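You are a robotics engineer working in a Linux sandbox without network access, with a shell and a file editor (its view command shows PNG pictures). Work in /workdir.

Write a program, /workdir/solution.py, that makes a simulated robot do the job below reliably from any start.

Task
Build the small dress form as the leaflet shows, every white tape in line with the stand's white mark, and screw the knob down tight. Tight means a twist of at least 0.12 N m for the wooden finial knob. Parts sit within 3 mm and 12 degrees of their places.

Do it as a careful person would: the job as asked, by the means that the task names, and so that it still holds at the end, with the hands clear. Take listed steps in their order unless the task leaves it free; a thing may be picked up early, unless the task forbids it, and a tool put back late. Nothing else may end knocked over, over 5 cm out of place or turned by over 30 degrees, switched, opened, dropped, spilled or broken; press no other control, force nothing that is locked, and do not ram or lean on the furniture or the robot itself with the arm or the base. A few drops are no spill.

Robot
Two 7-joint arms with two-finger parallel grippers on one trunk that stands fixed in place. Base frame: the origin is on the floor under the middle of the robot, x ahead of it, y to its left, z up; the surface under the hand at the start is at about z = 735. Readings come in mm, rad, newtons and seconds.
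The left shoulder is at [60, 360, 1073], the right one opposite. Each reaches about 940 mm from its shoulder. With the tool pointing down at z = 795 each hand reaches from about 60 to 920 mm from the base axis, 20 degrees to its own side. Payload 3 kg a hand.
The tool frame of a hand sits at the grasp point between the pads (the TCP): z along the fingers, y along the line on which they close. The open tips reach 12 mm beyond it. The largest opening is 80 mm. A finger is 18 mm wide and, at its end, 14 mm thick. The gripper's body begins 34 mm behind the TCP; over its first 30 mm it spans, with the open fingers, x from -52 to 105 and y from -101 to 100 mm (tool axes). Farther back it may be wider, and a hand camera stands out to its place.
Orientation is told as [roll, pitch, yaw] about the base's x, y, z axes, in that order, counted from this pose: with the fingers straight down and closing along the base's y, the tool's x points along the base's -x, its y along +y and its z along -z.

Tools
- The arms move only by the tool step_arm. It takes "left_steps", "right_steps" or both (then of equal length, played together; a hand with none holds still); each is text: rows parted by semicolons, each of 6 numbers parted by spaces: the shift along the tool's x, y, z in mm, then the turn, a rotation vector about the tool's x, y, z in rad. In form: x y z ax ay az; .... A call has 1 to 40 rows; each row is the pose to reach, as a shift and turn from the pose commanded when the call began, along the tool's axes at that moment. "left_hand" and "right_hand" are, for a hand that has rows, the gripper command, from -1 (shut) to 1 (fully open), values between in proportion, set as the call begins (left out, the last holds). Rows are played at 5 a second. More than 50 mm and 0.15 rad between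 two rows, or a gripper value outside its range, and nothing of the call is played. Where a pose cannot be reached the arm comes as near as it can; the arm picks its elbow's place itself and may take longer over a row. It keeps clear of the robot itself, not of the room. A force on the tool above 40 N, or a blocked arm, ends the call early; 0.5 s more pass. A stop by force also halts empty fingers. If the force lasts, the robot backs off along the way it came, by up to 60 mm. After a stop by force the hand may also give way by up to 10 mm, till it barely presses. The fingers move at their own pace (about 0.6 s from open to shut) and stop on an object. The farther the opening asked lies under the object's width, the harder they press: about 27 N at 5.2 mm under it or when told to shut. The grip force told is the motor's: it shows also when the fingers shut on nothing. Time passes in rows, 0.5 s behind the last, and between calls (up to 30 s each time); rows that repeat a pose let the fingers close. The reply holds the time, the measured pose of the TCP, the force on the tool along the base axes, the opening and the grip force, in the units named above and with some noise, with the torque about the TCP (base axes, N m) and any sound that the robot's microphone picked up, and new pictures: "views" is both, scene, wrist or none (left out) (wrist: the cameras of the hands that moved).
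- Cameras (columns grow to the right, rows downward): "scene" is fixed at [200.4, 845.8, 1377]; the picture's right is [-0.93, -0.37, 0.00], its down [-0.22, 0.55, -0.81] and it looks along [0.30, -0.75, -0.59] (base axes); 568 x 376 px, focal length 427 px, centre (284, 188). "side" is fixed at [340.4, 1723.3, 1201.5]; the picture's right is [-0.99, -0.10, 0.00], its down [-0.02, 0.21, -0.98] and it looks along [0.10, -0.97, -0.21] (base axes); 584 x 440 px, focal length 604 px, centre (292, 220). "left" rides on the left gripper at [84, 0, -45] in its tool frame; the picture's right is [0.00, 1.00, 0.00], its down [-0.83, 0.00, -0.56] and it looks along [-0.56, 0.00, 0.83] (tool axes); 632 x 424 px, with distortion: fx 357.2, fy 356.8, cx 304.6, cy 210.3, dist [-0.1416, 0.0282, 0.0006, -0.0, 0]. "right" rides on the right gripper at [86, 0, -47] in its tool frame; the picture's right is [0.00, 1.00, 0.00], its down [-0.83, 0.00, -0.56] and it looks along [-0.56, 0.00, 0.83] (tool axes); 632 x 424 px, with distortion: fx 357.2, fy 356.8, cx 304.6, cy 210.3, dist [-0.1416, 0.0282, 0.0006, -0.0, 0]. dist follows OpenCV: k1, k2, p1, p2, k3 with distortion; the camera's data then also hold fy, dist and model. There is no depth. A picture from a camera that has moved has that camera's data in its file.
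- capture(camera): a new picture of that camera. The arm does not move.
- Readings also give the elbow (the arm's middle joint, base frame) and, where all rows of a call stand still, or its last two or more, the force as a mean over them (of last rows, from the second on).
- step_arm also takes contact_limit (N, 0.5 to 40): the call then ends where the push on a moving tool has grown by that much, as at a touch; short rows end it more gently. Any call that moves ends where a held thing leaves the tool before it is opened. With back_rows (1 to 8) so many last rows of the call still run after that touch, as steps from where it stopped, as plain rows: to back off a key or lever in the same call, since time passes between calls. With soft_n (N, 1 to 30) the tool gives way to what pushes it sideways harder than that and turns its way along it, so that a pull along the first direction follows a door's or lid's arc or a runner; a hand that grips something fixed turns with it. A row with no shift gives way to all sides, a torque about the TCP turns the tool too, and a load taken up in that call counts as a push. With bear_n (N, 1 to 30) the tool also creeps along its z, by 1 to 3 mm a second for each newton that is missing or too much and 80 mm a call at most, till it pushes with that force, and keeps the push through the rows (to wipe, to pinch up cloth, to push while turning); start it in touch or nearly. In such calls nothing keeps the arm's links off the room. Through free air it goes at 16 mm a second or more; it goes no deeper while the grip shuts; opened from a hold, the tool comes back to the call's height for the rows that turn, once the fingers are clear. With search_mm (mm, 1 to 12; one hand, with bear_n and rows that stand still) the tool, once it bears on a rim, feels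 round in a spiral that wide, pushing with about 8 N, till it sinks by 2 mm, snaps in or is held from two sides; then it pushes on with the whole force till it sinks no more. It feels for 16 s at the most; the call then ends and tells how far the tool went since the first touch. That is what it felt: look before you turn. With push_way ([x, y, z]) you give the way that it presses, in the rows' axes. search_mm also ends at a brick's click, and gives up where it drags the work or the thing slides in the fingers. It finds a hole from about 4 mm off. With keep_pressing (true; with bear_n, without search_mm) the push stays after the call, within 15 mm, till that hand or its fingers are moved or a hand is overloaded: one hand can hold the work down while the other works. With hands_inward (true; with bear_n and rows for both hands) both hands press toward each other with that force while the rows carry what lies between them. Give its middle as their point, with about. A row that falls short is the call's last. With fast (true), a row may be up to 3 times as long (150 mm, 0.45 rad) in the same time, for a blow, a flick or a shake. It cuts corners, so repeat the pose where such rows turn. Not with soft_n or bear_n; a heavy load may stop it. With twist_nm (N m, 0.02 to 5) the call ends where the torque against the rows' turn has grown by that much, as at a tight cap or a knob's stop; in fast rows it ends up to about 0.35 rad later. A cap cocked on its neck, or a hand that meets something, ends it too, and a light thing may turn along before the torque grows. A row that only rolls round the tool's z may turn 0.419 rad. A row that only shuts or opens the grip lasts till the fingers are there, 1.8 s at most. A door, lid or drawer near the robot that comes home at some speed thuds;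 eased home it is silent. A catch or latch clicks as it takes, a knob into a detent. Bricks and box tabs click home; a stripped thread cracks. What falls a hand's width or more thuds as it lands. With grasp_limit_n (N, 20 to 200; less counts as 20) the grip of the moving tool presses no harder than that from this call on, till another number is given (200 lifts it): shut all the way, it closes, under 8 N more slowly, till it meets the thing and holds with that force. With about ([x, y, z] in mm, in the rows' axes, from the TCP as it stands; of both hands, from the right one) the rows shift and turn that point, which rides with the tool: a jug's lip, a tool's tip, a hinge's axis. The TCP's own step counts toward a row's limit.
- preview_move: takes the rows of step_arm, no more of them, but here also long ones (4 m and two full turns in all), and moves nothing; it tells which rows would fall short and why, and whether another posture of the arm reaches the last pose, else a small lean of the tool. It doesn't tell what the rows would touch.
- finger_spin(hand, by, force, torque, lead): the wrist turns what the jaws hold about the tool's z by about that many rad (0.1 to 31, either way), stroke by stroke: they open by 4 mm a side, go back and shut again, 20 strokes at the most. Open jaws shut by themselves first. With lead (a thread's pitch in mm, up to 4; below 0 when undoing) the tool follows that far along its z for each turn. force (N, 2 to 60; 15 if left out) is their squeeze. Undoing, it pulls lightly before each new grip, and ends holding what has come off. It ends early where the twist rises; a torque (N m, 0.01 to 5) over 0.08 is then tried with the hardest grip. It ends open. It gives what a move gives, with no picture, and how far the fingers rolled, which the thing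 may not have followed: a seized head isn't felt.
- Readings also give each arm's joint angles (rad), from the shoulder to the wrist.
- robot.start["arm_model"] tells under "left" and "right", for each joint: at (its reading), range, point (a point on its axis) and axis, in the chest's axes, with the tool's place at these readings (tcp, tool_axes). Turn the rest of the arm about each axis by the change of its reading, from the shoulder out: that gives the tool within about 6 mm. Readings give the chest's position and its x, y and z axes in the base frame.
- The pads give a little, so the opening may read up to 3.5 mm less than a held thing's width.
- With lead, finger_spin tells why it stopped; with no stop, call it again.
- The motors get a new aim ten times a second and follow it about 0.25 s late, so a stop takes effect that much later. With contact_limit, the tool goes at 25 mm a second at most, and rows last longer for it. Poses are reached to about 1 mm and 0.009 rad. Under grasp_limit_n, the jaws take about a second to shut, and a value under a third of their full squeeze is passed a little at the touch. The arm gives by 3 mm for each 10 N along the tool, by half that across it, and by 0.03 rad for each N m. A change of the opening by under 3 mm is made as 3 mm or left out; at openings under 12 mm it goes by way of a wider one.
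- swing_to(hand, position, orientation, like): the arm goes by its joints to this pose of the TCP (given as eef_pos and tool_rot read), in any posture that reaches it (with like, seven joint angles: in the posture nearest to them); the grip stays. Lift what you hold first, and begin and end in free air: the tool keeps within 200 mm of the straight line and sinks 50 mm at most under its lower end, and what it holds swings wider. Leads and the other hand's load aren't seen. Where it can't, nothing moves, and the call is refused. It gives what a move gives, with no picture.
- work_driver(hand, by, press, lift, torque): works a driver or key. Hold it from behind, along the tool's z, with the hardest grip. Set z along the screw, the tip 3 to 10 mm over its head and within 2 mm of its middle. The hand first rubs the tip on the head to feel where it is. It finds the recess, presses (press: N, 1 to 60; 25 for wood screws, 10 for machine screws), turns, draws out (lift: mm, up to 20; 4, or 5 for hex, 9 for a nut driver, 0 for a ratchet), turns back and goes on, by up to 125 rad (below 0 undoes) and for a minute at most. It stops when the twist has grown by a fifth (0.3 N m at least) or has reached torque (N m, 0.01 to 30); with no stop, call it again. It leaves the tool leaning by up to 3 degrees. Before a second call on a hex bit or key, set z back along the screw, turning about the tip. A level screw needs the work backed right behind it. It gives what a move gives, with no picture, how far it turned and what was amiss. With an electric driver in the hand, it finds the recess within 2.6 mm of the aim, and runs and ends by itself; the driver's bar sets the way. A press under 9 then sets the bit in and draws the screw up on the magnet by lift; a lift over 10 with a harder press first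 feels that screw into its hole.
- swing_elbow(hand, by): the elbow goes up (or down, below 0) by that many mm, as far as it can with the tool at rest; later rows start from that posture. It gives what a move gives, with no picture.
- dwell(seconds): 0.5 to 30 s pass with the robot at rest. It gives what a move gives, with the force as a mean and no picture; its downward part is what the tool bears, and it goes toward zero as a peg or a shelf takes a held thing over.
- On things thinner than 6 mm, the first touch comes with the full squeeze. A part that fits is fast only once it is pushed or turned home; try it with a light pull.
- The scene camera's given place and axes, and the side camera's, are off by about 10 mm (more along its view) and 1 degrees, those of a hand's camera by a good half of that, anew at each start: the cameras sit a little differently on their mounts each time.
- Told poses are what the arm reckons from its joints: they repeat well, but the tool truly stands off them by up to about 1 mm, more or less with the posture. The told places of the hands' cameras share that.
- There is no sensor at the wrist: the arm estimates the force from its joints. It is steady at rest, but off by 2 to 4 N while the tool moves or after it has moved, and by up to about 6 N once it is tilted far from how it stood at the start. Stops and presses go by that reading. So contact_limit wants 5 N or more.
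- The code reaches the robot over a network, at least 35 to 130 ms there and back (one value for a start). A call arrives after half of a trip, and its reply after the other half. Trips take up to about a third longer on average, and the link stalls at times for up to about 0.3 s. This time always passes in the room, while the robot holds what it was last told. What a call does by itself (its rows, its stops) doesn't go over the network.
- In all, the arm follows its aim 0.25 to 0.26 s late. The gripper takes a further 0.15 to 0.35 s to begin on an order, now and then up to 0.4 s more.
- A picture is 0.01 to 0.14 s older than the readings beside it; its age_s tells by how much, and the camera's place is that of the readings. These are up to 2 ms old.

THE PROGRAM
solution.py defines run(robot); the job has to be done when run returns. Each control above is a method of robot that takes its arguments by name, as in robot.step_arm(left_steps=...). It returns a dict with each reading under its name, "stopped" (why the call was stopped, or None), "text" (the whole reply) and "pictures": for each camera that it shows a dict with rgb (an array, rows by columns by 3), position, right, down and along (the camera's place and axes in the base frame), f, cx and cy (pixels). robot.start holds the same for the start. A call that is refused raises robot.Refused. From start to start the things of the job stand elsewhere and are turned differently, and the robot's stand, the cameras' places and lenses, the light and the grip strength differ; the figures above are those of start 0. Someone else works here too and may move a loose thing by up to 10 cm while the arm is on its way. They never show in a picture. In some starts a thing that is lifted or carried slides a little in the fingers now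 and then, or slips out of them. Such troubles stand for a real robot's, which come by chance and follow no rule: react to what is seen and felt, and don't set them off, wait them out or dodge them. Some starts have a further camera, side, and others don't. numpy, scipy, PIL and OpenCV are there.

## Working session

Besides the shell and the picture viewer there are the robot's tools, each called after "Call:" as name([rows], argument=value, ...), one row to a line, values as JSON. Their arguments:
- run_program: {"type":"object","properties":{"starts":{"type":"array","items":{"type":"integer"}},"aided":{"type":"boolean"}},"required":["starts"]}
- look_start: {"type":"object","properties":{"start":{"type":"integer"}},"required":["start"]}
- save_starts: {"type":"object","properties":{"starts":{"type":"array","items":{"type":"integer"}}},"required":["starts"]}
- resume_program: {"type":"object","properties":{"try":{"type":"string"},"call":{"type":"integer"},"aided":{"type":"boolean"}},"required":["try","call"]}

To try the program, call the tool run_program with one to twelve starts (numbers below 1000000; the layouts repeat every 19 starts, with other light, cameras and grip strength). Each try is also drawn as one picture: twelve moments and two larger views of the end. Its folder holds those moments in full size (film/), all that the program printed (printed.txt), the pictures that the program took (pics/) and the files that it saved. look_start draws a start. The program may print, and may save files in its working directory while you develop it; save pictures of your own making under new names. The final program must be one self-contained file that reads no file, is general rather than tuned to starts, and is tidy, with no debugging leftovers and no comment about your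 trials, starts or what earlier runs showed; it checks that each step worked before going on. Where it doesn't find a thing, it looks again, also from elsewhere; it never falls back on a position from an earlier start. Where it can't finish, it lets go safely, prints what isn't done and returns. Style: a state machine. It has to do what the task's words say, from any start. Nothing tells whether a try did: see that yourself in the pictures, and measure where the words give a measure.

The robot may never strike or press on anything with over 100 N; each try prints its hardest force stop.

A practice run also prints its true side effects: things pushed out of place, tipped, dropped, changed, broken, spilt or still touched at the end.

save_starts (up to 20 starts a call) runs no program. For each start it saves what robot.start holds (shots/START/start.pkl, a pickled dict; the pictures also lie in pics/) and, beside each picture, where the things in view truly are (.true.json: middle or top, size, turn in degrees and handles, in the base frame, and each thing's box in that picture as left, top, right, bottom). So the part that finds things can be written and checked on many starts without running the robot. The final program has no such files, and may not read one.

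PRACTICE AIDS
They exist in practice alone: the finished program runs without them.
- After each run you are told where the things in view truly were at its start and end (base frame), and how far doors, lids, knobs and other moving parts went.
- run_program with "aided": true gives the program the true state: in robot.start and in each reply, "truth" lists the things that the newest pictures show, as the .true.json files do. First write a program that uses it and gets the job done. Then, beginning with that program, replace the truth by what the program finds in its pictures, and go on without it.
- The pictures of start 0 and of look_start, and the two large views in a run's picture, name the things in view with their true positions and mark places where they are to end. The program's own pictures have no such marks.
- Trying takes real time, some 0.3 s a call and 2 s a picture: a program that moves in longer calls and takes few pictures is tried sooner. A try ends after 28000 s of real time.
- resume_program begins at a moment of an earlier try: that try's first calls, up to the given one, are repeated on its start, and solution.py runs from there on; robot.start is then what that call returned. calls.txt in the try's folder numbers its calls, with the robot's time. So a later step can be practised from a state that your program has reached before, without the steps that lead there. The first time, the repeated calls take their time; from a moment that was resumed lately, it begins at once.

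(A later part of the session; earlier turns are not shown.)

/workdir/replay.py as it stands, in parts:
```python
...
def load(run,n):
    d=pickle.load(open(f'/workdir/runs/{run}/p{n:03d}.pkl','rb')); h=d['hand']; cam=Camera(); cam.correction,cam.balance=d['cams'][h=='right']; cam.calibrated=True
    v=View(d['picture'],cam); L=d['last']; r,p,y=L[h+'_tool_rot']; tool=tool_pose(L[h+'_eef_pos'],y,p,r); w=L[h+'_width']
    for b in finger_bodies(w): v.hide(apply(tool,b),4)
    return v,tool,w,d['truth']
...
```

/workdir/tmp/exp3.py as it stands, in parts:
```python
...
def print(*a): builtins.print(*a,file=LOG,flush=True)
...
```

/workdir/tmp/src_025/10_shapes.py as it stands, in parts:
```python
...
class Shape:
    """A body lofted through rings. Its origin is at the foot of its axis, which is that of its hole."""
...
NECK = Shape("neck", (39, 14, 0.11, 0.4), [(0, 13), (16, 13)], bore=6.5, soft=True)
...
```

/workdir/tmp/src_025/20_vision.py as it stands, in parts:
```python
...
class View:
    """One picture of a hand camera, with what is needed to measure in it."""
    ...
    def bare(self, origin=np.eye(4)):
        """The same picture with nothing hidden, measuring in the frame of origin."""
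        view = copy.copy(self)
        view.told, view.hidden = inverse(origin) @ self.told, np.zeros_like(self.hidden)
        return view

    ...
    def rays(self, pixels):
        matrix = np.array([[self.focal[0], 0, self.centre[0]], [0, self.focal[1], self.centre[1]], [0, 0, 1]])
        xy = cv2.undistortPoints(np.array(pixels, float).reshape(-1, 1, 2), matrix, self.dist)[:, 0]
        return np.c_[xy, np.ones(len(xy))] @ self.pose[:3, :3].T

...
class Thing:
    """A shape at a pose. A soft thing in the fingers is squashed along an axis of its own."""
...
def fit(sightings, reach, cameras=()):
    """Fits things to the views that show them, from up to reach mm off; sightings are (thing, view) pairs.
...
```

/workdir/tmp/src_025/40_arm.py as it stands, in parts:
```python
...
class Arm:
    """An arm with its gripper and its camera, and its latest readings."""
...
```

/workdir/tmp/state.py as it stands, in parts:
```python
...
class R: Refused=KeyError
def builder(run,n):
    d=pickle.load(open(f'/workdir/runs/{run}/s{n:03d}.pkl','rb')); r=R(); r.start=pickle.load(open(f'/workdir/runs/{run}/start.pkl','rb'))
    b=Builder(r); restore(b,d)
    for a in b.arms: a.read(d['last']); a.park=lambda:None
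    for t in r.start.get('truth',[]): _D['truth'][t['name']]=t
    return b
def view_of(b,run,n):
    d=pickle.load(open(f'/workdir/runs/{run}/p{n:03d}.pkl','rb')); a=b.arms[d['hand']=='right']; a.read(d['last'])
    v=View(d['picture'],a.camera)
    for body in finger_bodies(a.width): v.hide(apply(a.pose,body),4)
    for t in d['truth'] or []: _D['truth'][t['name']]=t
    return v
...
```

Call:
run_program(starts=[0,2,4,5,7,9,12,14], aided=true)

```text
start 0: the program ran to its end; ended at 746 s after 410 calls; force stops 0; side effects: none; picture: runs/025_start0/film.png
truly, at the start (base frame, mm): iron dress form stand middle [506.0, 8.0, 869.0], turned 112.0 degrees; turned column middle [304.0, 66.0, 761.0], turned 7.0 degrees; purple felt slice middle [539.0, -356.0, 751.0], turned 49.0 degrees; blue felt slice middle [514.0, 455.0, 751.0], turned 132.0 degrees; teal felt slice middle [352.0, -81.0, 751.0], turned -143.0 degrees; green felt slice middle [566.0, 321.0, 751.0], turned 99.0 degrees; yellow felt slice middle [349.0, -325.0, 751.0], turned 66.0 degrees; orange felt slice middle [487.0, 231.0, 751.0], turned 9.0 degrees; red felt slice middle [361.0, 323.0, 751.0], turned -137.0 degrees; pink felt slice middle [626.0, -179.0, 752.0], turned -137.0 degrees; cream felt neck middle [504.0, 118.0, 749.0], turned -4.0 degrees; brass neck cap middle [487.0, 162.0, 746.0], turned -101.0 degrees; wooden finial knob middle [449.0, -110.0, 756.0], turned -5.0 degrees; dress form project board middle [482.0, 45.0, 738.0], turned -89.0 degrees; dress form leaflet middle [870.0, 186.0, 868.0], turned -105.0 degrees
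truly, at the end (base frame, mm): iron dress form stand middle [505.0, 7.0, 869.0], turned 111.0 degrees; turned column middle [506.0, 7.0, 779.0], turned 109.0 degrees; purple felt slice middle [504.0, 7.0, 809.0], turned 108.0 degrees; blue felt slice middle [504.0, 7.0, 829.0], turned 110.0 degrees; teal felt slice middle [505.0, 7.0, 849.0], turned 111.0 degrees; green felt slice middle [504.0, 7.0, 869.0], turned 111.0 degrees; yellow felt slice middle [508.0, 8.0, 889.0], turned 109.0 degrees; orange felt slice middle [510.0, 9.0, 909.0], turned 110.0 degrees; red felt slice middle [510.0, 9.0, 929.0], turned 110.0 degrees; pink felt slice middle [507.0, 8.0, 950.0], turned 110.0 degrees; cream felt neck middle [505.0, 7.0, 968.0], turned 18.0 degrees; brass neck cap middle [505.0, 7.0, 982.0], turned -136.0 degrees; wooden finial knob middle [505.0, 7.0, 1003.0], turned 77.0 degrees
column: on the stand
purple slice: on the stand
blue slice: on the stand
teal slice: on the stand
green slice: on the stand
yellow slice: it isn't where it was
yellow slice: on the stand
orange slice: on the stand
red slice: on the stand
pink slice: on the stand
neck: on the stand
neck cap: on the stand
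knob: on the stand
knob: tight
The dress form is built.

start 2: the program ran to its end; ended at 935 s after 497 calls; force stops 0; side effects: none; picture: runs/025_start2/film.png
truly, at the start (base frame, mm): iron dress form stand middle [520.0, -60.0, 869.0], turned -90.0 degrees; turned column middle [403.0, -127.0, 761.0], turned 164.0 degrees; purple felt slice middle [479.0, -455.0, 751.0], turned 36.0 degrees; blue felt slice middle [537.0, 318.0, 751.0], turned -125.0 degrees; teal felt slice middle [382.0, -229.0, 751.0], turned 56.0 degrees; green felt slice middle [600.0, 122.0, 751.0], turned 40.0 degrees; yellow felt slice middle [376.0, -447.0, 751.0], turned 71.0 degrees; orange felt slice middle [336.0, 135.0, 751.0], turned 124.0 degrees; red felt slice middle [329.0, -21.0, 751.0], turned 9.0 degrees; pink felt slice middle [633.0, -182.0, 752.0], turned 161.0 degrees; cream felt neck middle [291.0, -369.0, 748.0], turned 133.0 degrees; brass neck cap middle [414.0, 23.0, 746.0], turned -88.0 degrees; wooden finial knob middle [519.0, -150.0, 756.0], turned 89.0 degrees; dress form project board middle [475.0, -60.0, 738.0], turned -90.0 degrees; dress form leaflet middle [828.0, 154.0, 868.0], turned -88.0 degrees
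truly, at the end (base frame, mm): iron dress form stand middle [520.0, -60.0, 869.0], turned -92.0 degrees; turned column middle [520.0, -60.0, 779.0], turned 164.0 degrees; purple felt slice middle [521.0, -60.0, 809.0], turned -91.0 degrees; blue felt slice middle [521.0, -60.0, 829.0], turned -91.0 degrees; teal felt slice middle [521.0, -60.0, 849.0], turned -92.0 degrees; green felt slice middle [520.0, -60.0, 869.0], turned -91.0 degrees; yellow felt slice middle [517.0, -60.0, 889.0], turned -92.0 degrees; orange felt slice middle [515.0, -60.0, 909.0], turned -94.0 degrees; red felt slice middle [515.0, -60.0, 929.0], turned -92.0 degrees; pink felt slice middle [519.0, -61.0, 950.0], turned -92.0 degrees; cream felt neck middle [520.0, -60.0, 969.0], turned 140.0 degrees; brass neck cap middle [520.0, -60.0, 982.0], turned -118.0 degrees; wooden finial knob middle [520.0, -60.0, 1003.0], turned 60.0 degrees
neck: there is no room to set it down
column: on the stand
purple slice: on the stand
blue slice: on the stand
teal slice: on the stand
green slice: on the stand
yellow slice: on the stand
orange slice: on the stand
red slice: on the stand
pink slice: the stand isn't where it was
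pink slice: the stand isn't where it was
pink slice: on the stand
neck: on the stand
neck cap: on the stand
knob: on the stand
knob: tight
The dress form is built.

start 4: the program ran to its end; ended at 699 s after 379 calls; force stops 0; side effects: none; picture: runs/025_start4/film.png
truly, at the start (base frame, mm): iron dress form stand middle [474.0, -13.0, 869.0], turned 81.0 degrees; turned column middle [318.0, 65.0, 761.0], turned 138.0 degrees; purple felt slice middle [498.0, -156.0, 751.0], turned -95.0 degrees; blue felt slice middle [535.0, 394.0, 751.0], turned 75.0 degrees; teal felt slice middle [350.0, -153.0, 751.0], turned -6.0 degrees; green felt slice middle [602.0, 142.0, 751.0], turned 96.0 degrees; yellow felt slice middle [428.0, -467.0, 749.0], turned -60.0 degrees; orange felt slice middle [441.0, 197.0, 751.0], turned -15.0 degrees; red felt slice middle [307.0, 209.0, 751.0], turned -75.0 degrees; pink felt slice middle [627.0, -283.0, 752.0], turned 23.0 degrees; cream felt neck middle [291.0, -80.0, 748.0], turned 24.0 degrees; brass neck cap middle [449.0, 114.0, 746.0], turned 167.0 degrees; wooden finial knob middle [427.0, -142.0, 756.0], turned 136.0 degrees; dress form leaflet middle [830.0, 95.0, 868.0], turned -83.0 degrees; dress form project board middle [475.0, -10.0, 738.0], turned -90.0 degrees
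truly, at the end (base frame, mm): iron dress form stand middle [473.0, -12.0, 869.0], turned 80.0 degrees; turned column middle [473.0, -12.0, 779.0], turned -63.0 degrees; purple felt slice middle [472.0, -12.0, 809.0], turned 80.0 degrees; blue felt slice middle [472.0, -12.0, 829.0], turned 80.0 degrees; teal felt slice middle [473.0, -13.0, 849.0], turned 80.0 degrees; green felt slice middle [470.0, -12.0, 869.0], turned 80.0 degrees; yellow felt slice middle [477.0, -13.0, 889.0], turned 79.0 degrees; orange felt slice middle [478.0, -13.0, 909.0], turned 79.0 degrees; red felt slice middle [478.0, -13.0, 929.0], turned 79.0 degrees; pink felt slice middle [475.0, -12.0, 950.0], turned 79.0 degrees; cream felt neck middle [473.0, -12.0, 968.0], turned 111.0 degrees; brass neck cap middle [473.0, -12.0, 982.0], turned 137.0 degrees; wooden finial knob middle [473.0, -12.0, 1003.0], turned -133.0 degrees
column: on the stand
purple slice: on the stand
blue slice: on the stand
teal slice: on the stand
green slice: on the stand
yellow slice: on the stand
orange slice: on the stand
red slice: on the stand
pink slice: on the stand
neck: on the stand
neck cap: on the stand
knob: on the stand
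knob: tight
The dress form is built.

start 5: the program ran to its end; ended at 802 s after 427 calls; force stops 0; side effects: none; picture: runs/025_start5/film.png
truly, at the start (base frame, mm): iron dress form stand middle [471.0, 108.0, 869.0], turned 75.0 degrees; turned column middle [298.0, 151.0, 761.0], turned 15.0 degrees; purple felt slice middle [405.0, -205.0, 751.0], turned 114.0 degrees; blue felt slice middle [548.0, 428.0, 751.0], turned 142.0 degrees; teal felt slice middle [273.0, -259.0, 751.0], turned 68.0 degrees; green felt slice middle [547.0, 318.0, 751.0], turned 123.0 degrees; yellow felt slice middle [448.0, -93.0, 751.0], turned 67.0 degrees; orange felt slice middle [390.0, 284.0, 751.0], turned 6.0 degrees; red felt slice middle [268.0, 267.0, 751.0], turned -75.0 degrees; pink felt slice middle [639.0, -372.0, 746.0], turned 110.0 degrees; cream felt neck middle [274.0, 88.0, 749.0], turned 83.0 degrees; brass neck cap middle [276.0, 387.0, 746.0], turned -76.0 degrees; wooden finial knob middle [261.0, -66.0, 756.0], turned -70.0 degrees; dress form leaflet middle [756.0, 168.0, 868.0], turned -89.0 degrees; dress form project board middle [425.0, 22.0, 738.0], turned -90.0 degrees
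truly, at the end (base frame, mm): iron dress form stand middle [470.0, 108.0, 869.0], turned 73.0 degrees; turned column middle [469.0, 108.0, 779.0], turned 52.0 degrees; purple felt slice middle [468.0, 108.0, 809.0], turned 74.0 degrees; blue felt slice middle [469.0, 108.0, 829.0], turned 73.0 degrees; teal felt slice middle [469.0, 108.0, 849.0], turned 73.0 degrees; green felt slice middle [470.0, 108.0, 869.0], turned 73.0 degrees; yellow felt slice middle [473.0, 107.0, 889.0], turned 75.0 degrees; orange felt slice middle [474.0, 106.0, 909.0], turned 74.0 degrees; red felt slice middle [474.0, 107.0, 929.0], turned 74.0 degrees; pink felt slice middle [471.0, 108.0, 950.0], turned 74.0 degrees; cream felt neck middle [470.0, 108.0, 969.0], turned 159.0 degrees; brass neck cap middle [470.0, 108.0, 982.0], turned 94.0 degrees; wooden finial knob middle [470.0, 108.0, 1003.0], turned -112.0 degrees
column: on the stand
purple slice: on the stand
blue slice: on the stand
teal slice: on the stand
green slice: on the stand
yellow slice: on the stand
orange slice: on the stand
red slice: on the stand
pink slice: on the stand
neck: on the stand
neck cap: on the stand
knob: on the stand
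knob: tight
The dress form is built.

start 7: the program ran to its end; ended at 1022 s after 540 calls; force stops 1, the hardest at 40 N; side effects: none; picture: runs/025_start7/film.png
truly, at the start (base frame, mm): iron dress form stand middle [613.0, -28.0, 869.0], turned -179.0 degrees; turned column middle [423.0, -112.0, 761.0], turned 146.0 degrees; purple felt slice middle [621.0, -318.0, 751.0], turned 101.0 degrees; blue felt slice middle [594.0, 223.0, 751.0], turned -43.0 degrees; teal felt slice middle [463.0, -329.0, 751.0], turned -120.0 degrees; green felt slice middle [643.0, 80.0, 751.0], turned 76.0 degrees; yellow felt slice middle [491.0, -199.0, 751.0], turned 12.0 degrees; orange felt slice middle [461.0, 268.0, 751.0], turned 46.0 degrees; red felt slice middle [424.0, 16.0, 751.0], turned 46.0 degrees; pink felt slice middle [707.0, -220.0, 752.0], turned -164.0 degrees; cream felt neck middle [557.0, -469.0, 749.0], turned 111.0 degrees; brass neck cap middle [404.0, 138.0, 746.0], turned 106.0 degrees; wooden finial knob middle [501.0, -75.0, 756.0], turned 39.0 degrees; dress form project board middle [582.0, -101.0, 738.0], turned -90.0 degrees
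truly, at the end (base frame, mm): iron dress form stand middle [612.0, -27.0, 869.0], turned 179.0 degrees; turned column middle [613.0, -27.0, 779.0], turned 167.0 degrees; purple felt slice middle [613.0, -29.0, 809.0], turned 180.0 degrees; blue felt slice middle [613.0, -29.0, 829.0], turned -178.0 degrees; teal felt slice middle [613.0, -28.0, 849.0], turned 179.0 degrees; green felt slice middle [613.0, -27.0, 869.0], turned 180.0 degrees; yellow felt slice middle [613.0, -24.0, 889.0], turned -180.0 degrees; orange felt slice middle [613.0, -22.0, 909.0], turned -180.0 degrees; red felt slice middle [612.0, -22.0, 929.0], turned -180.0 degrees; pink felt slice middle [613.0, -26.0, 950.0], turned -180.0 degrees; cream felt neck middle [612.0, -27.0, 969.0], turned 61.0 degrees; brass neck cap middle [612.0, -27.0, 982.0], turned 48.0 degrees; wooden finial knob middle [612.0, -27.0, 1003.0], turned 100.0 degrees
column: it isn't where it was
column: on the stand
purple slice: on the stand
blue slice: on the stand
teal slice: on the stand
green slice: on the stand
yellow slice: on the stand
orange slice: on the stand
red slice: on the stand
pink slice: on the stand
neck: on the stand
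neck cap: on the stand
knob: on the stand
knob: tight
knob: the left arm didn't get where it should: stopped in row 8 (right hand): the force on the tool passed its limit at 40 N (the readings are from after the stop) (hand on the other arm); the commanded pose is now the measured one
knob: on the stand
knob: tight
The dress form is built.

start 9: the program ran to its end; ended at 986 s after 521 calls; force stops 0; side effects: none; picture: runs/025_start9/film.png
truly, at the start (base frame, mm): iron dress form stand middle [470.0, 40.0, 869.0], turned -90.0 degrees; turned column middle [304.0, -15.0, 761.0], turned -158.0 degrees; purple felt slice middle [475.0, -188.0, 751.0], turned 64.0 degrees; blue felt slice middle [472.0, 401.0, 751.0], turned -74.0 degrees; teal felt slice middle [337.0, -323.0, 751.0], turned -33.0 degrees; green felt slice middle [543.0, 172.0, 751.0], turned -125.0 degrees; yellow felt slice middle [283.0, -224.0, 751.0], turned -134.0 degrees; orange felt slice middle [306.0, 258.0, 751.0], turned 84.0 degrees; red felt slice middle [303.0, 406.0, 751.0], turned -21.0 degrees; pink felt slice middle [595.0, -173.0, 752.0], turned -33.0 degrees; cream felt neck middle [299.0, 56.0, 749.0], turned -134.0 degrees; brass neck cap middle [388.0, 204.0, 746.0], turned 77.0 degrees; wooden finial knob middle [283.0, 109.0, 756.0], turned 127.0 degrees; dress form leaflet middle [723.0, 137.0, 868.0], turned -90.0 degrees; dress form project board middle [425.0, 40.0, 738.0], turned -90.0 degrees
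truly, at the end (base frame, mm): iron dress form stand middle [471.0, 41.0, 869.0], turned -92.0 degrees; turned column middle [471.0, 41.0, 779.0], turned -127.0 degrees; purple felt slice middle [473.0, 41.0, 809.0], turned -95.0 degrees; blue felt slice middle [472.0, 41.0, 829.0], turned -93.0 degrees; teal felt slice middle [472.0, 41.0, 849.0], turned -92.0 degrees; green felt slice middle [470.0, 41.0, 869.0], turned -91.0 degrees; yellow felt slice middle [468.0, 41.0, 889.0], turned -92.0 degrees; orange felt slice middle [466.0, 42.0, 909.0], turned -92.0 degrees; red felt slice middle [466.0, 42.0, 929.0], turned -91.0 degrees; pink felt slice middle [469.0, 41.0, 950.0], turned -91.0 degrees; cream felt neck middle [471.0, 41.0, 969.0], turned -146.0 degrees; brass neck cap middle [471.0, 41.0, 982.0], turned 160.0 degrees; wooden finial knob middle [471.0, 41.0, 1003.0], turned -119.0 degrees
column: on the stand
purple slice: on the stand
blue slice: on the stand
teal slice: on the stand
green slice: on the stand
yellow slice: on the stand
orange slice: on the stand
red slice: on the stand
pink slice: on the stand
neck: on the stand
neck cap: on the stand
knob: on the stand
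knob: tight
knob: it found no way there; nothing moved
knob: on the stand
knob: tight
The dress form is built.

start 12: the program ran to its end; ended at 793 s after 412 calls; force stops 0; side effects: none; picture: runs/025_start12/film.png
truly, at the start (base frame, mm): iron dress form stand middle [484.0, 86.0, 869.0], turned -178.0 degrees; turned column middle [468.0, -38.0, 761.0], turned 72.0 degrees; purple felt slice middle [511.0, -124.0, 751.0], turned -65.0 degrees; blue felt slice middle [458.0, 470.0, 751.0], turned 93.0 degrees; teal felt slice middle [373.0, -141.0, 751.0], turned 57.0 degrees; green felt slice middle [624.0, 14.0, 751.0], turned -49.0 degrees; yellow felt slice middle [347.0, -244.0, 751.0], turned -147.0 degrees; orange felt slice middle [421.0, 360.0, 751.0], turned -11.0 degrees; red felt slice middle [327.0, 112.0, 751.0], turned -9.0 degrees; pink felt slice middle [611.0, -243.0, 752.0], turned -83.0 degrees; cream felt neck middle [487.0, -303.0, 749.0], turned 166.0 degrees; brass neck cap middle [340.0, 212.0, 746.0], turned 167.0 degrees; wooden finial knob middle [458.0, 204.0, 756.0], turned -24.0 degrees; dress form project board middle [477.0, 52.0, 738.0], turned -90.0 degrees; dress form leaflet middle [853.0, 202.0, 868.0], turned -74.0 degrees
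truly, at the end (base frame, mm): iron dress form stand middle [485.0, 86.0, 869.0], turned -180.0 degrees; turned column middle [485.0, 86.0, 779.0], turned 30.0 degrees; purple felt slice middle [484.0, 84.0, 809.0], turned -179.0 degrees; blue felt slice middle [485.0, 84.0, 829.0], turned 180.0 degrees; teal felt slice middle [485.0, 85.0, 849.0], turned 180.0 degrees; green felt slice middle [485.0, 86.0, 869.0], turned -179.0 degrees; yellow felt slice middle [485.0, 89.0, 889.0], turned 179.0 degrees; orange felt slice middle [485.0, 91.0, 909.0], turned 179.0 degrees; red felt slice middle [485.0, 91.0, 929.0], turned -179.0 degrees; pink felt slice middle [485.0, 87.0, 950.0], turned 180.0 degrees; cream felt neck middle [485.0, 86.0, 969.0], turned -60.0 degrees; brass neck cap middle [485.0, 86.0, 982.0], turned 99.0 degrees; wooden finial knob middle [485.0, 86.0, 1003.0], turned 76.0 degrees
column: on the stand
purple slice: it isn't where it was
purple slice: on the stand
blue slice: on the stand
teal slice: on the stand
green slice: on the stand
yellow slice: on the stand
orange slice: on the stand
red slice: on the stand
pink slice: on the stand
neck: on the stand
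neck cap: on the stand
knob: on the stand
knob: tight
The dress form is built.

start 14: the program ran to its end; ended at 1377 s after 752 calls; force stops 1, the hardest at 40 N; side effects: none; picture: runs/025_start14/film.png
truly, at the start (base frame, mm): iron dress form stand middle [572.0, -145.0, 869.0], turned 93.0 degrees; turned column middle [360.0, 32.0, 761.0], turned -106.0 degrees; purple felt slice middle [426.0, -264.0, 751.0], turned 170.0 degrees; blue felt slice middle [629.0, 393.0, 751.0], turned 33.0 degrees; teal felt slice middle [419.0, -160.0, 751.0], turned 159.0 degrees; green felt slice middle [667.0, 44.0, 751.0], turned -166.0 degrees; yellow felt slice middle [634.0, -395.0, 751.0], turned 127.0 degrees; orange felt slice middle [499.0, -23.0, 751.0], turned -116.0 degrees; red felt slice middle [545.0, 256.0, 751.0], turned 130.0 degrees; pink felt slice middle [712.0, -168.0, 751.0], turned 127.0 degrees; cream felt neck middle [546.0, 85.0, 749.0], turned 17.0 degrees; brass neck cap middle [440.0, 213.0, 746.0], turned 6.0 degrees; wooden finial knob middle [391.0, 209.0, 756.0], turned 140.0 degrees; dress form project board middle [525.0, -10.0, 738.0], turned -90.0 degrees; dress form leaflet middle [844.0, 113.0, 868.0], turned -88.0 degrees
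truly, at the end (base frame, mm): iron dress form stand middle [572.0, -145.0, 869.0], turned 93.0 degrees; turned column middle [572.0, -145.0, 779.0], turned -146.0 degrees; purple felt slice middle [570.0, -145.0, 809.0], turned 93.0 degrees; blue felt slice middle [571.0, -145.0, 829.0], turned 93.0 degrees; teal felt slice middle [571.0, -145.0, 849.0], turned 93.0 degrees; green felt slice middle [573.0, -145.0, 868.0], turned 92.0 degrees; yellow felt slice middle [575.0, -145.0, 888.0], turned 93.0 degrees; orange felt slice middle [577.0, -145.0, 908.0], turned 93.0 degrees; red felt slice middle [577.0, -144.0, 928.0], turned 93.0 degrees; pink felt slice middle [573.0, -145.0, 949.0], turned 93.0 degrees; cream felt neck middle [498.0, 60.0, 749.0], turned 115.0 degrees; brass neck cap middle [440.0, 213.0, 746.0], turned 6.0 degrees; wooden finial knob middle [391.0, 209.0, 756.0], turned 140.0 degrees; dress form project board middle [525.0, -10.0, 738.0], turned -90.0 degrees; dress form leaflet middle [844.0, 113.0, 868.0], turned -88.0 degrees
column: on the stand
purple slice: on the stand
blue slice: the left arm didn't get where it should: stopped (left hand): the held thing left the tool; the commanded pose is now the measured one
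blue slice: on the stand
teal slice: on the stand
green slice: on the stand
yellow slice: on the stand
orange slice: on the stand
red slice: on the stand
pink slice: on the stand
neck: the left arm didn't get where it should: stopped (left hand): the held thing left the tool; the commanded pose is now the measured one
Couldn't take the hands away: it is not in the fingers.
Not done, as the left arm didn't get where it should: stopped (left hand): the held thing left the tool; the commanded pose is now the measured one. Not in place: neck, neck cap, knob
```

```bash
cd /workdir/runs; grep -n "left the tool" 025_start14/log.txt | cut -c1-200; echo; grep -n -B9 -A3 -m1 "left the tool" 025_start14/log.txt | cut -c1-200; echo; awk '/plan left neck|plan right neck/{f=1} f' 025_start14/log.txt | grep -v " swing \|ERR .* T[0-9]*$" | cut -c1-210 | head -90
```

```text
119:128  272  349    ! swing_to stopped (left hand): the held thing left the tool; the commanded pose is now the measured one ['heard: thud']
668:750 1371 1402    ! swing_to stopped (left hand): the held thing left the tool; the commanded pose is now the measured one ['heard: thud']

110-119  256  336 PLAN_NEXT
111-119  256  336 plan left blue slice True 66.20 [623.1 389.4 754.4 -0.0 0.0 -147.2]
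112-119  256  336 APPROACH
113-120  258  337 swing 0.06 [-0.2 0.1 -0.5 -0.2 0.1 -0.0]
114-122  260  339 seen blue slice [629.6 392.8 750.9] yaw 33 tilt 0 s0.90 ERR [0.6 -0.2 -0.1] -0.1 T0 merit 0.90 k122_blueslice.jpg
115-124  264  341 GRASP
116-125  264  342 between 0.83 [0.0 0.4 -0.4 0.1 0.2 0.2] k125_blueslice.jpg
117-126  267  346 width 42.40 [1.0 0.1 -1.0]
118-127  270  348 ALIGN
119:128  272  349    ! swing_to stopped (left hand): the held thing left the tool; the commanded pose is now the measured one ['heard: thud']
120-128  272  349 RECOVER
121-131  277  352 LOOK_ROUND
122-132  279  353 swing 0.01 [1.0 -0.1 -0.2 -0.1 0.1 -0.0]

279  532  565 plan left neck True 38.00 [545.1 84.8 754.5 0.0 -0.0 -114.2]
279  532  565 APPROACH
282  538  568 seen neck [546.1 85.2 749.0] yaw -12 tilt 0 s0.72 ERR [0.1 0.2 -0.0]  T0 merit 0.72 k282_neck.jpg
284  542  570 GRASP
285  542  570 between 0.55 [-0.5 0.1 0.1 0.1 -0.0 0.1] k285_neck.jpg
286  545  572 width 20.00 [0.3 0.2 -1.0]
287  548  575 ALIGN
290  551  579 held neck [571.2 -146.4 1023.2] yaw 40 tilt 0 s0.31 ERR [-0.8 -0.4 -0.8]  T0 slid [-0.0 -0.5 -0.0 0.1 0.0 0.1] 19.60 k290_neck.jpg
290  551  579 SET_ASIDE
291  551  580 held neck [571.2 -146.5 1023.3] yaw 40 tilt 0 s0.30 ERR [-0.8 0.5 -0.7]  T0 slid [-0.1 -0.5 -0.1 0.1 0.1 0.1] 19.60 k291_neck.jpg
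295  561  591    ! step_arm stopped in row 12 (left hand): the force on the tool changed by as much as was asked; the commanded pose now lies on the row's line, as far along as the tool got []
298  564  593 seen neck [491.6 69.6 749.0] yaw 58 tilt 0 s0.74 ERR [-0.4 0.6 -0.0]  T0 merit 0.74 k298_neck.jpg
300  569  596 PLAN_NEXT
300  569  597 plan left neck True 38.00 [491.6 69.6 754.5 0.0 -0.0 -152.3]
300  569  597 APPROACH
303  574  600 seen neck [491.8 68.6 749.0] yaw 66 tilt 0 s0.68 ERR [-0.2 -0.4 -0.0]  T0 merit 0.68 k303_neck.jpg
305  578  602 GRASP
306  578  603 between 0.57 [0.4 0.0 0.4 0.1 -0.1 -0.1] k306_neck.jpg
307  581  605 width 19.60 [1.4 -1.0 -1.0]
308  584  608 ALIGN
311  587  613 held neck [572.0 -145.1 1023.5] yaw 130 tilt 0 s0.32 ERR [0.0 -0.1 -0.5]  T1 slid [-0.4 -0.5 -0.3 0.3 0.2 0.1] 19.60 k311_neck.jpg
311  587  613 SET_ASIDE
312  587  614 held neck [572.0 -145.1 1023.5] yaw 130 tilt 0 s0.26 ERR [-0.0 -0.1 -0.5]  T1 slid [-0.3 -0.5 -0.2 0.3 0.2 0.1] 19.60 k312_neck.jpg
316  597  624    ! step_arm stopped in row 12 (left hand): the force on the tool changed by as much as was asked; the commanded pose now lies on the row's line, as far along as the tool got []
319  600  627 seen neck [490.6 68.6 749.0] yaw 121 tilt 0 s0.76 ERR [-0.4 0.6 -0.0]  T0 merit 0.76 k319_neck.jpg
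321  606  629 PLAN_NEXT
321  606  630 plan left neck True 38.00 [490.6 68.6 754.5 -0.0 0.0 31.3]
321  606  630 APPROACH
324  614  634 seen neck [489.5 68.0 749.0] yaw 118 tilt 0 s0.72 ERR [-1.5 0.0 -0.0]  T0 merit 0.72 k324_neck.jpg
326  618  636 GRASP
327  618  637 between 0.61 [0.0 -0.2 0.3 0.1 -0.1 0.0] k327_neck.jpg
328  621  640 width 19.20 [1.4 -1.7 1.5]
329  623  643 ALIGN
332  628  650 held neck [572.4 -143.1 1022.2] yaw 10 tilt 3 s0.37 ERR [-0.6 2.9 2.2]  T1 slid [2.0 -0.0 0.5 0.4 -3.2 0.1] 19.20 k332_neck.jpg
332  628  650 SET_ASIDE
333  628  651 held neck [572.5 -143.4 1021.9] yaw 10 tilt 3 s0.35 ERR [-0.5 2.6 1.9]  T1 slid [1.8 -0.0 0.8 0.4 -2.7 0.1] 19.20 k333_neck.jpg
337  638  660    ! step_arm stopped in row 12 (left hand): the force on the tool changed by as much as was asked; the commanded pose now lies on the row's line, as far along as the tool got []
340  641  664 seen neck [491.4 69.6 749.0] yaw 7 tilt 0 s0.75 ERR [-0.6 0.6 -0.0]  T0 merit 0.75 k340_neck.jpg
342  645  666 PLAN_NEXT
342  645  667 plan left neck True 38.00 [491.4 69.6 754.5 -0.0 -0.0 -143.5]
342  645  667 APPROACH
345  651  670 seen neck [491.5 68.8 749.0] yaw 4 tilt 0 s0.70 ERR [-0.5 -0.2 -0.0]  T0 merit 0.70 k345_neck.jpg
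347  654  672 GRASP
348  654  673 between 0.58 [-0.0 0.4 0.3 -0.0 -0.0 -0.3] k348_neck.jpg
349  657  675 width 20.00 [0.5 -0.2 1.3]
350  660  677 ALIGN
353  664  682 held neck [572.1 -145.5 1023.9] yaw 70 tilt 1 s0.29 ERR [0.1 0.5 -0.1]  T0 slid [0.2 -0.2 0.1 0.2 -0.2 0.1] 19.60 k353_neck.jpg
353  664  682 SET_ASIDE
354  664  683 held neck [572.1 -145.4 1023.9] yaw 70 tilt 1 s0.30 ERR [0.1 0.6 -0.1]  T0 slid [0.2 -0.3 0.1 0.4 -0.2 0.1] 19.60 k354_neck.jpg
358  673  692    ! step_arm stopped in row 12 (left hand): the force on the tool changed by as much as was asked; the commanded pose now lies on the row's line, as far along as the tool got []
361  676  695 seen neck [490.6 70.1 749.0] yaw 78 tilt 0 s0.74 ERR [-0.4 0.1 -0.0]  T0 merit 0.74 k361_neck.jpg
363  681  697 PLAN_NEXT
363  681  698 plan left neck True 38.00 [490.6 70.1 754.5 0.0 -0.0 -131.9]
363  681  698 APPROACH
366  686  701 seen neck [490.8 69.8 749.0] yaw 76 tilt 0 s0.69 ERR [-0.2 -0.2 -0.0]  T0 merit 0.69 k366_neck.jpg
368  690  703 GRASP
369  690  704 between 0.59 [-0.2 0.3 0.3 -0.1 -0.1 -0.0] k369_neck.jpg
370  693  706 width 19.60 [0.8 -1.3 1.1]
371  696  708 ALIGN
374  699  712 held neck [572.5 -146.5 1023.0] yaw 130 tilt 0 s0.33 ERR [-0.5 0.5 -1.0]  T0 slid [-0.4 0.2 -0.3 -0.0 0.3 0.0] 19.60 k374_neck.jpg
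374  699  712 SET_ASIDE
375  699  713 held neck [572.5 -145.8 1023.7] yaw 130 tilt 1 s0.34 ERR [-0.5 1.2 -0.3]  T0 slid [0.3 0.3 -1.1 0.3 0.5 0.1] 19.60 k375_neck.jpg
379  709  721    ! step_arm stopped in row 12 (left hand): the force on the tool changed by as much as was asked; the commanded pose now lies on the row's line, as far along as the tool got []
382  712  723 seen neck [491.9 69.0 749.0] yaw 128 tilt 0 s0.74 ERR [-0.1 1.0 -0.0]  T0 merit 0.74 k382_neck.jpg
384  717  726 PLAN_NEXT
384  717  727 plan left neck True 38.00 [491.9 69.0 754.5 -0.0 -0.0 -112.2]
384  717  727 APPROACH
387  723  730 seen neck [492.0 68.6 749.0] yaw 136 tilt 0 s0.72 ERR [0.0 0.6 -0.0]  T0 merit 0.72 k387_neck.jpg
389  727  732 GRASP
390  727  732 between 0.64 [-0.2 0.1 0.3 -0.0 -0.0 -0.0] k390_neck.jpg
391  730  735 width 19.20 [1.8 -1.3 0.7]
392  733  737 ALIGN
395  736  742 held neck [572.5 -145.5 1023.8] yaw 160 tilt 1 s0.27 ERR [-0.5 0.5 -0.2]  T1 slid [-0.2 0.5 -0.2 0.3 0.1 0.1] 19.20 k395_neck.jpg
395  736  742 SET_ASIDE
396  736  743 held neck [572.3 -145.6 1023.9] yaw 160 tilt 0 s0.32 ERR [-0.7 0.4 -1.1]  T1 slid [-0.2 0.3 -0.2 0.0 0.2 0.1] 19.20 k396_neck.jpg
400  746  753    ! step_arm stopped in row 12 (left hand): the force on the tool changed by as much as was asked; the commanded pose now lies on the row's line, as far along as the tool got []
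403  750  756 seen neck [491.8 69.7 749.0] yaw 161 tilt 0 s0.78 ERR [-0.2 0.7 -0.0]  T0 merit 0.78 k403_neck.jpg
405  754  758 PLAN_NEXT
405  754  759 plan left neck True 38.00 [491.8 69.7 754.5 -0.0 -0.0 -109.5]
405  754  759 APPROACH
408  761  762 seen neck [492.0 69.2 749.0] yaw 172 tilt 0 s0.72 ERR [-0.0 0.2 0.0]  T0 merit 0.72 k408_neck.jpg
410  764  764 GRASP
411  764  765 between 0.65 [0.1 0.2 0.3 -0.0 -0.1 -0.6] k411_neck.jpg
412  767  767 width 19.60 [0.3 0.5 -0.3]
413  770  770 ALIGN
416  774  775 held neck [572.5 -144.1 1025.9] yaw -170 tilt 1 s0.42 ERR [-0.5 0.9 -0.1]  T1 slid [1.5 0.2 -2.4 0.4 -0.9 0.1] 19.60 k416_neck.jpg
416  774  775 SET_ASIDE
417  774  776 held neck [572.5 -144.7 1025.5] yaw -170 tilt 1 s0.40 ERR [-0.5 0.3 -0.5]  T1 slid [1.1 0.1 -1.9 0.4 0.4 0.1] 19.60 k417_neck.jpg
424  787  792 seen neck [492.3 70.1 749.0] yaw -170 tilt 0 s0.73 ERR [-0.7 0.1 -0.0]  T0 merit 0.73 k424_neck.jpg
426  791  794 PLAN_NEXT
```

```bash
cd /workdir/runs && python - <<'E'
from PIL import Image
fs=['025_start14/k290_neck.jpg','025_start14/k285_neck.jpg']
import glob,re
for s in (2,9):
    l=[l for l in open(f'025_start{s}/log.txt') if ' held neck [' in l][-1]; fs.append(f'025_start{s}/'+l.split()[-1]); print(l[:120])
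W=Image.new('RGB',(1400,1000))
for i,f in enumerate(fs): W.paste(Image.open(f).crop((400,150,900,507)).resize((700,500)),(i%2*700,i//2*500))
W.save('/workdir/tmp/a.png')
E
for d in 023_start* 025_start*; do echo $d $(grep " held " $d/log.txt | sed -E 's/.* held ([a-z]+( cap)?).* s([01]\.[0-9]+) .*/\1:\3/' | cut -c1-20 | awk -F: '{printf "%s%s ", substr($1,1,3) ($1=="neck cap"?"C":""), substr($2,2)}' | cut -c1-170); done
```

```text
340  623  674 held neck [519.7 -59.5 1023.8] yaw 40 tilt 0 s0.54 ERR [0.7 0.5 -0.2]  T0 slid [0.0 -0.0 -0.2 0.3 0.3 -0.1
293  540  574 held neck [469.9 40.2 1018.9] yaw -9 tilt 1 s0.57 ERR [-1.1 0.2 0.9]  T4 slid [0.1 -0.4 -0.1 1.1 0.2 -0.1]
023_start1 pur.74 gre.90 necC.61 kno.87 col.85 pur.76 blu.85 tea.62 gre.64 yel.87 ora.67 red.79 pin.78 nec.60 necC.80 kno.82
023_start10 gre.41 63 col.99 pur.79 blu.78 tea.85 tea.84 tea.70 tea.69 gre.57 yel.69 ora.81 red.70 pin.71 nec.60 necC.84 kno.88
023_start11 col.69 pur.83 blu.86 tea.87 gre.83 yel.81 ora.76 red.79 pin.88 nec.65 necC.87 kno.89
023_start13 pur.75 gre.88 ora.70 col.80 pur.88 blu.89 tea.86 gre.81 yel.76 ora.81 red.79 pin.95 nec.59 necC.75 kno.85
023_start14 gre.79 pin.34 96
023_start3 pur.76 gre.95 red.79 col.83 pur.89 blu.90 tea.85 gre.87 gre.74 yel.83 ora.86 red.85 pin.95 nec.66 nec.67 necC.88 kno.97
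023_start4 col.99 pur.88 blu.90 tea.79 gre.82
023_start5 tea.56 gre.88 red.53 necC.46 necC.62
023_start6 necC.85 kno.92 col.75 pur.81 blu.88 tea.86 gre.68 yel.90 ora.79 red.84 pin.91 nec.65 necC.85 kno.80
023_start7 col.68 pur.72 blu.90
023_start8 gre.87 col.76 pur.79 blu.91 tea.84 gre.84 yel.77 ora.87 red.90 pin.79 nec.70 necC.87 kno.78
023_start9 tea.88 gre.42 gre.43 gre.48 yel.73 red.75 197 red.82
025_start0 col.90 pur.87 blu.97 blu.96 tea.74 gre.80 gre.81 yel.77 ora.83 red.86 pin.86 nec.60 necC.84 kno.90 kno.91
025_start12 col.91 pur.78 blu.91 tea.87 gre.88 yel.68 yel.75 ora.88 red.83 pin.98 nec.63 nec.64 necC.84 kno.92
025_start14 gre.80 pin.32 col.98 pur.82 128 blu.89 tea.82 gre.84 yel.83 ora.75 red.78 pin.92 pin.91 nec.31 nec.30 nec.32 nec.26 nec.37 nec.35 nec.29 nec.30 nec.33 nec.34 nec.27 nec.3
025_start2 nec.43 nec.60 kno.88 col.49 col.57 col.59 col.58 pur.77 blu.91 blu.89 tea.76 gre.77 yel.82 ora.86 red.83 pin.86 pin.73 pin.73 nec.54 necC.77 kno.93
025_start4 col.95 pur.91 blu.78 tea.85 gre.70 yel.91 ora.85 red.91 pin.93 nec.67 necC.86 kno.93
025_start5 gre.89 red.56 col.94 pur.76 blu.83 tea.90 gre.89 yel.85 ora.76 red.82 pin.88 pin.74 nec.50 necC.83 kno.91
025_start7 col.71 pur.72 blu.91 tea.74 gre.79 yel.82 yel.82 yel.81 ora.81 red.63 pin.85 pin.96 pin.97 nec.67 nec.67 necC.87 kno.83
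025_start9 tea.89 gre.90 red.59 pin.59 col.99 pur.80 blu.86 tea.76 gre.76 yel.64 ora.85 red.72 pin.92 nec.66 nec.57 necC.79 kno.91
```

View /workdir/tmp/a.png

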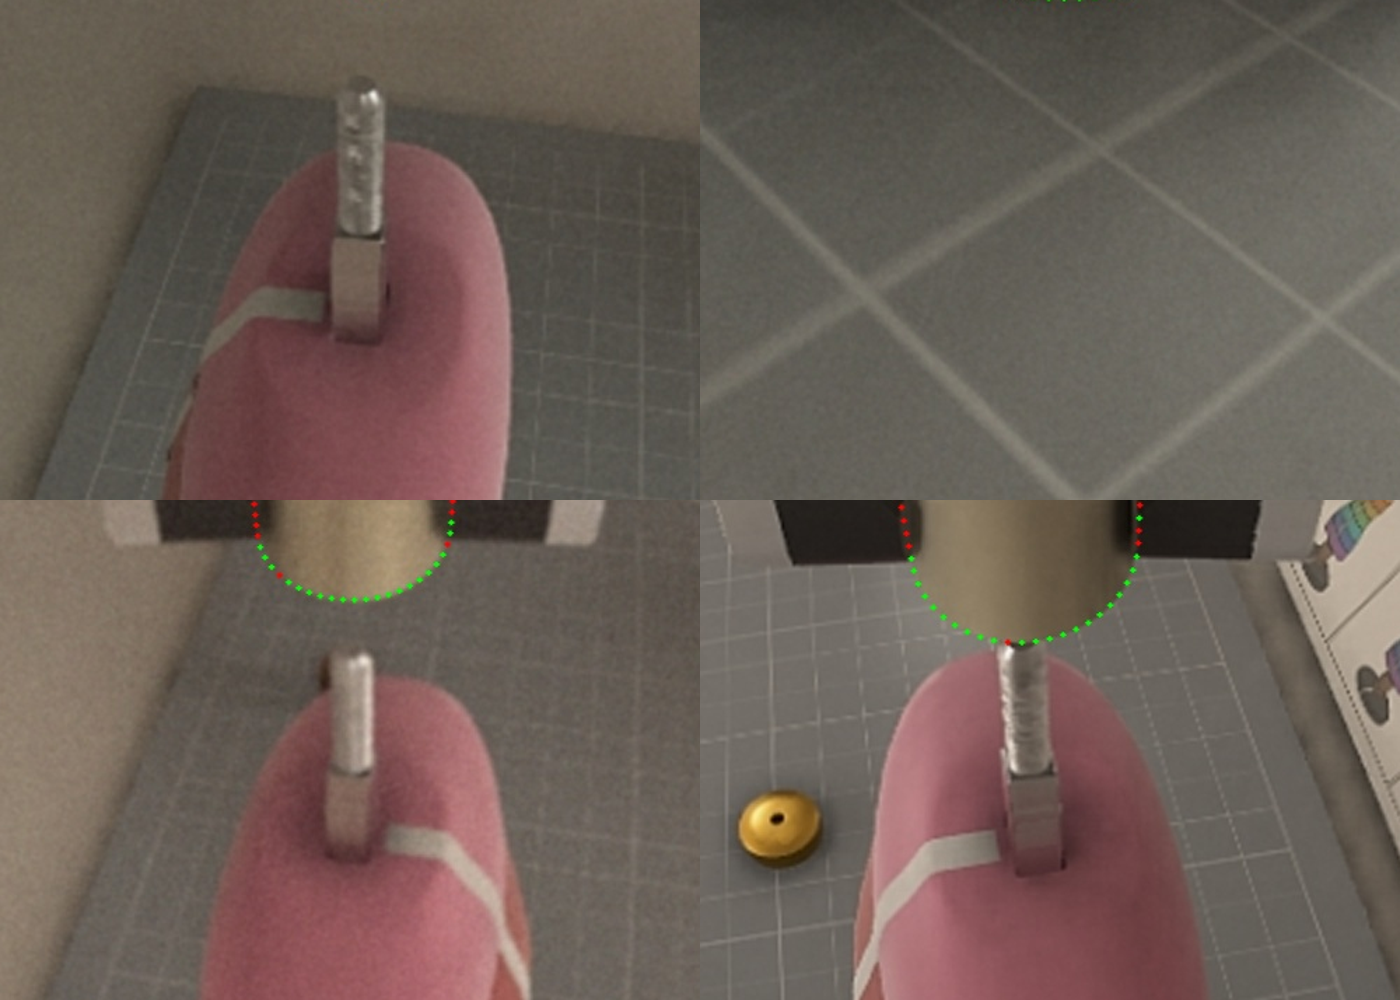

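```bash
cd /workdir/runs && python - <<'E'
from PIL import Image
fs=['025_start14/k290_neck.jpg','025_start14/k285_neck.jpg','025_start2/k340_neck.jpg','025_start9/k293_neck.jpg']
W=Image.new('RGB',(1400,900))
for i,f in enumerate(fs): W.paste(Image.open(f).crop((400,0,900,320)).resize((700,448)),(i%2*700,i//2*450))
W.save('/workdir/tmp/a.png')
E
```

```text
(no output)
```

View /workdir/tmp/a.png

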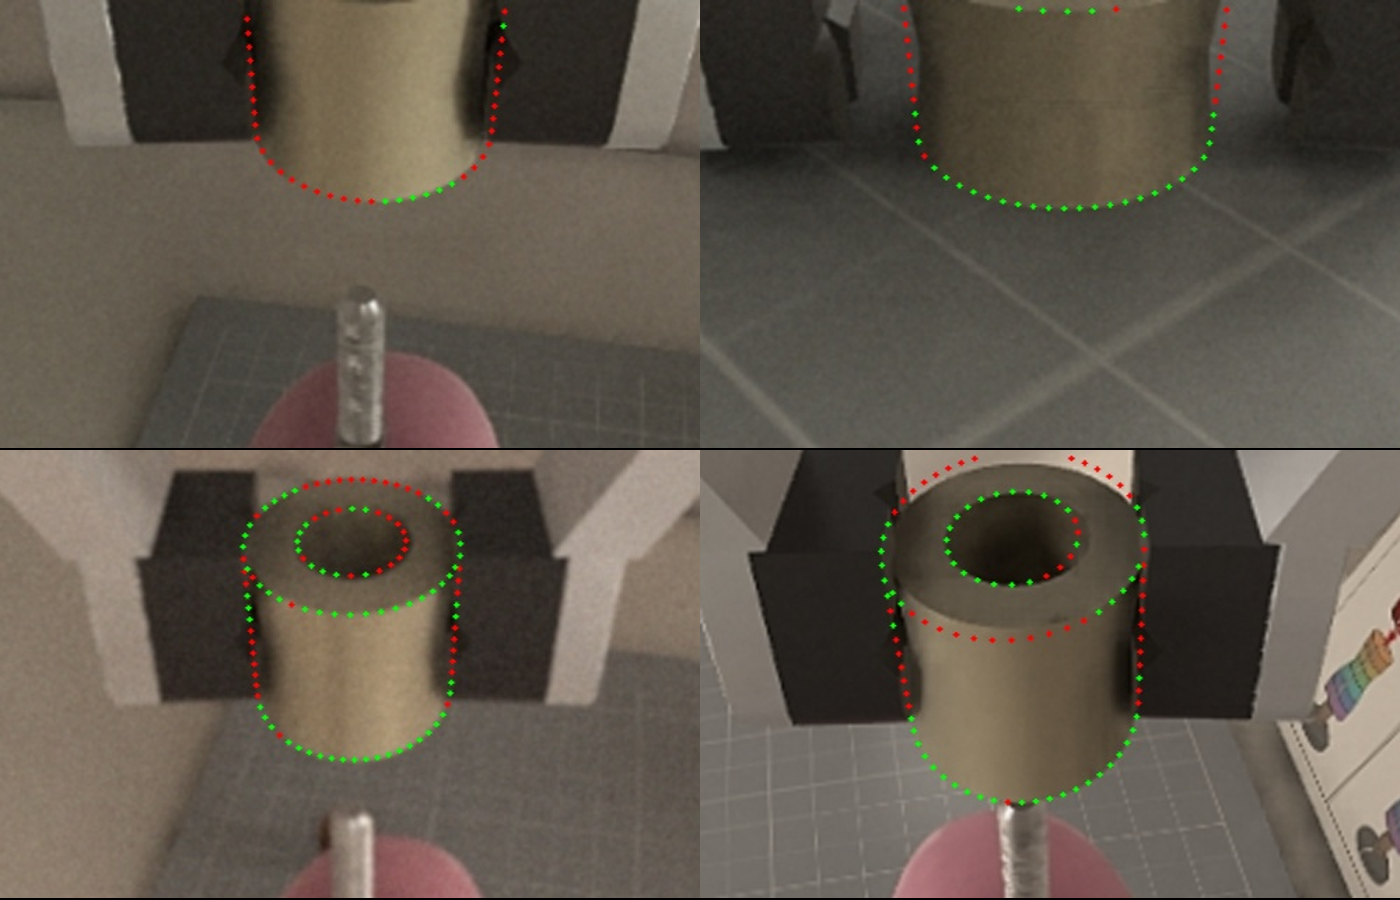

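```bash
cd /workdir/tmp && cat > t4.py <<'E'
import state
from state import *
out=[]
for f in sorted(glob.glob('/workdir/shots/*/start.pkl')):
    s=pickle.load(open(f,'rb')); r=R(); r.start=s
    for h in ('left','right'):
        a=Arm(r,h); v=View(s['pictures'][h],a.camera).bare(a.pose); H,W=v.rgb.shape[:2]
        ray=v.rays([[v.centre[0],H-1]])[0]; eye=v.pose[:3,3]; out.append((f.split('/')[-2]+h[0],round(eye[2]-eye[0]*ray[2]/ray[0],1),W,H,round(v.focal[0])))
print(sorted(out,key=lambda e:e[1]))
# neck model
cases=[]
for run in sorted(os.listdir('/workdir/runs')):
    if run[:3] not in('023','025') or not os.path.exists(f'/workdir/runs/{run}/log.txt'): continue
    L=[l for l in open(f'/workdir/runs/{run}/log.txt') if 'between' in l and '_neck.jpg' in l]
    if L:
        n=int(L[-1].split()[0]); b=builder(run,n-1); v=view_of(b,run,n); cases.append((run,b.loose[NECK].pose,v.bare()))
print(len(cases))
for rings,bore in [([(0,13),(16,13)],6.5),([(0,13),(16,12)],6.5),([(0,13),(8,12.3),(16,12)],6.5),([(0,13),(16,11.5)],6.5),([(0,13),(16,12.5)],6.5),([(0,13),(16,12)],6.2),([(0,13),(16,12)],6.8),([(0,13.3),(16,12)],6.5),([(0,13),(15.5,12)],6.5)]:
    sh=Shape('neck',NECK.colour,rings,bore=bore,soft=True); S=[]
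    for run,pose,v in cases:
        t=Thing(sh,pose,np.array([5,5,.5,.02,.02,.1])); fit([(t,v)],3); S.append(t.support)
    print(rings,bore,np.mean(S).round(3),np.round(S,2))
E
python t4.py
```

```text
[('7r', np.float64(-10.5), 632, 424, 357), ('6r', np.float64(-10.1), 632, 424, 357), ('1r', np.float64(-10.0), 632, 424, 357), ('12r', np.float64(-10.0), 632, 424, 357), ('16r', np.float64(-10.0), 632, 424, 357), ('4r', np.float64(-10.0), 632, 424, 357), ('8r', np.float64(-10.0), 632, 424, 357), ('13r', np.float64(-9.9), 632, 424, 357), ('3r', np.float64(-9.9), 632, 424, 357), ('9r', np.float64(-9.9), 632, 424, 357), ('12l', np.float64(-9.8), 632, 424, 357), ('6l', np.float64(-9.8), 632, 424, 357), ('14r', np.float64(-9.7), 632, 424, 357), ('15r', np.float64(-9.7), 632, 424, 357), ('17l', np.float64(-9.7), 632, 424, 357), ('1l', np.float64(-9.6), 632, 424, 357), ('10l', np.float64(-9.6), 632, 424, 357), ('10r', np.float64(-9.6), 632, 424, 357), ('15l', np.float64(-9.6), 632, 424, 357), ('17r', np.float64(-9.6), 632, 424, 357), ('8l', np.float64(-9.6), 632, 424, 357), ('11l', np.float64(-9.5), 632, 424, 357), ('11r', np.float64(-9.5), 632, 424, 357), ('2r', np.float64(-9.5), 632, 424, 357), ('0r', np.float64(-9.4), 632, 424, 357), ('2l', np.float64(-9.4), 632, 424, 357), ('3l', np.float64(-9.4), 632, 424, 357), ('4l', np.float64(-9.4), 632, 424, 357), ('5r', np.float64(-9.4), 632, 424, 357), ('7l', np.float64(-9.4), 632, 424, 357), ('14l', np.float64(-9.3), 632, 424, 357), ('5l', np.float64(-9.3), 632, 424, 357), ('13l', np.float64(-9.2), 632, 424, 357), ('16l', np.float64(-9.2), 632, 424, 357), ('18l', np.float64(-9.1), 632, 424, 357), ('18r', np.float64(-9.1), 632, 424, 357), ('9l', np.float64(-9.1), 632, 424, 357), ('0l', np.float64(-8.4), 632, 424, 357)]
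15
[(0, 13), (16, 13)] 6.5 0.56 [0.65 0.49 0.45 0.6  0.46 0.7  0.46 0.61 0.6  0.6  0.64 0.64 0.52 0.41
 0.57]
[(0, 13), (16, 12)] 6.5 0.519 [0.36 0.43 0.5  0.47 0.38 0.58 0.46 0.47 0.54 0.74 0.63 0.65 0.58 0.4
 0.59]
[(0, 13), (8, 12.3), (16, 12)] 6.5 0.541 [0.33 0.45 0.51 0.51 0.38 0.56 0.46 0.45 0.53 0.94 0.65 0.77 0.56 0.38
 0.63]
[(0, 13), (16, 11.5)] 6.5 0.475 [0.36 0.38 0.36 0.46 0.36 0.57 0.44 0.46 0.49 0.88 0.45 0.59 0.53 0.4
 0.38]
[(0, 13), (16, 12.5)] 6.5 0.559 [0.61 0.52 0.49 0.59 0.42 0.57 0.44 0.64 0.53 0.63 0.67 0.67 0.55 0.45
 0.59]
[(0, 13), (16, 12)] 6.2 0.494 [0.37 0.37 0.46 0.5  0.33 0.56 0.47 0.45 0.49 0.74 0.53 0.59 0.57 0.44
 0.55]
[(0, 13), (16, 12)] 6.8 0.556 [0.44 0.56 0.57 0.51 0.45 0.56 0.46 0.51 0.55 0.74 0.69 0.67 0.58 0.39
 0.67]
[(0, 13.3), (16, 12)] 6.5 0.512 [0.5  0.47 0.47 0.49 0.35 0.57 0.43 0.58 0.49 0.67 0.55 0.57 0.55 0.43
 0.56]
[(0, 13), (15.5, 12)] 6.5 0.512 [0.46 0.46 0.37 0.49 0.44 0.59 0.48 0.52 0.49 0.76 0.49 0.62 0.6  0.41
 0.5 ]
```

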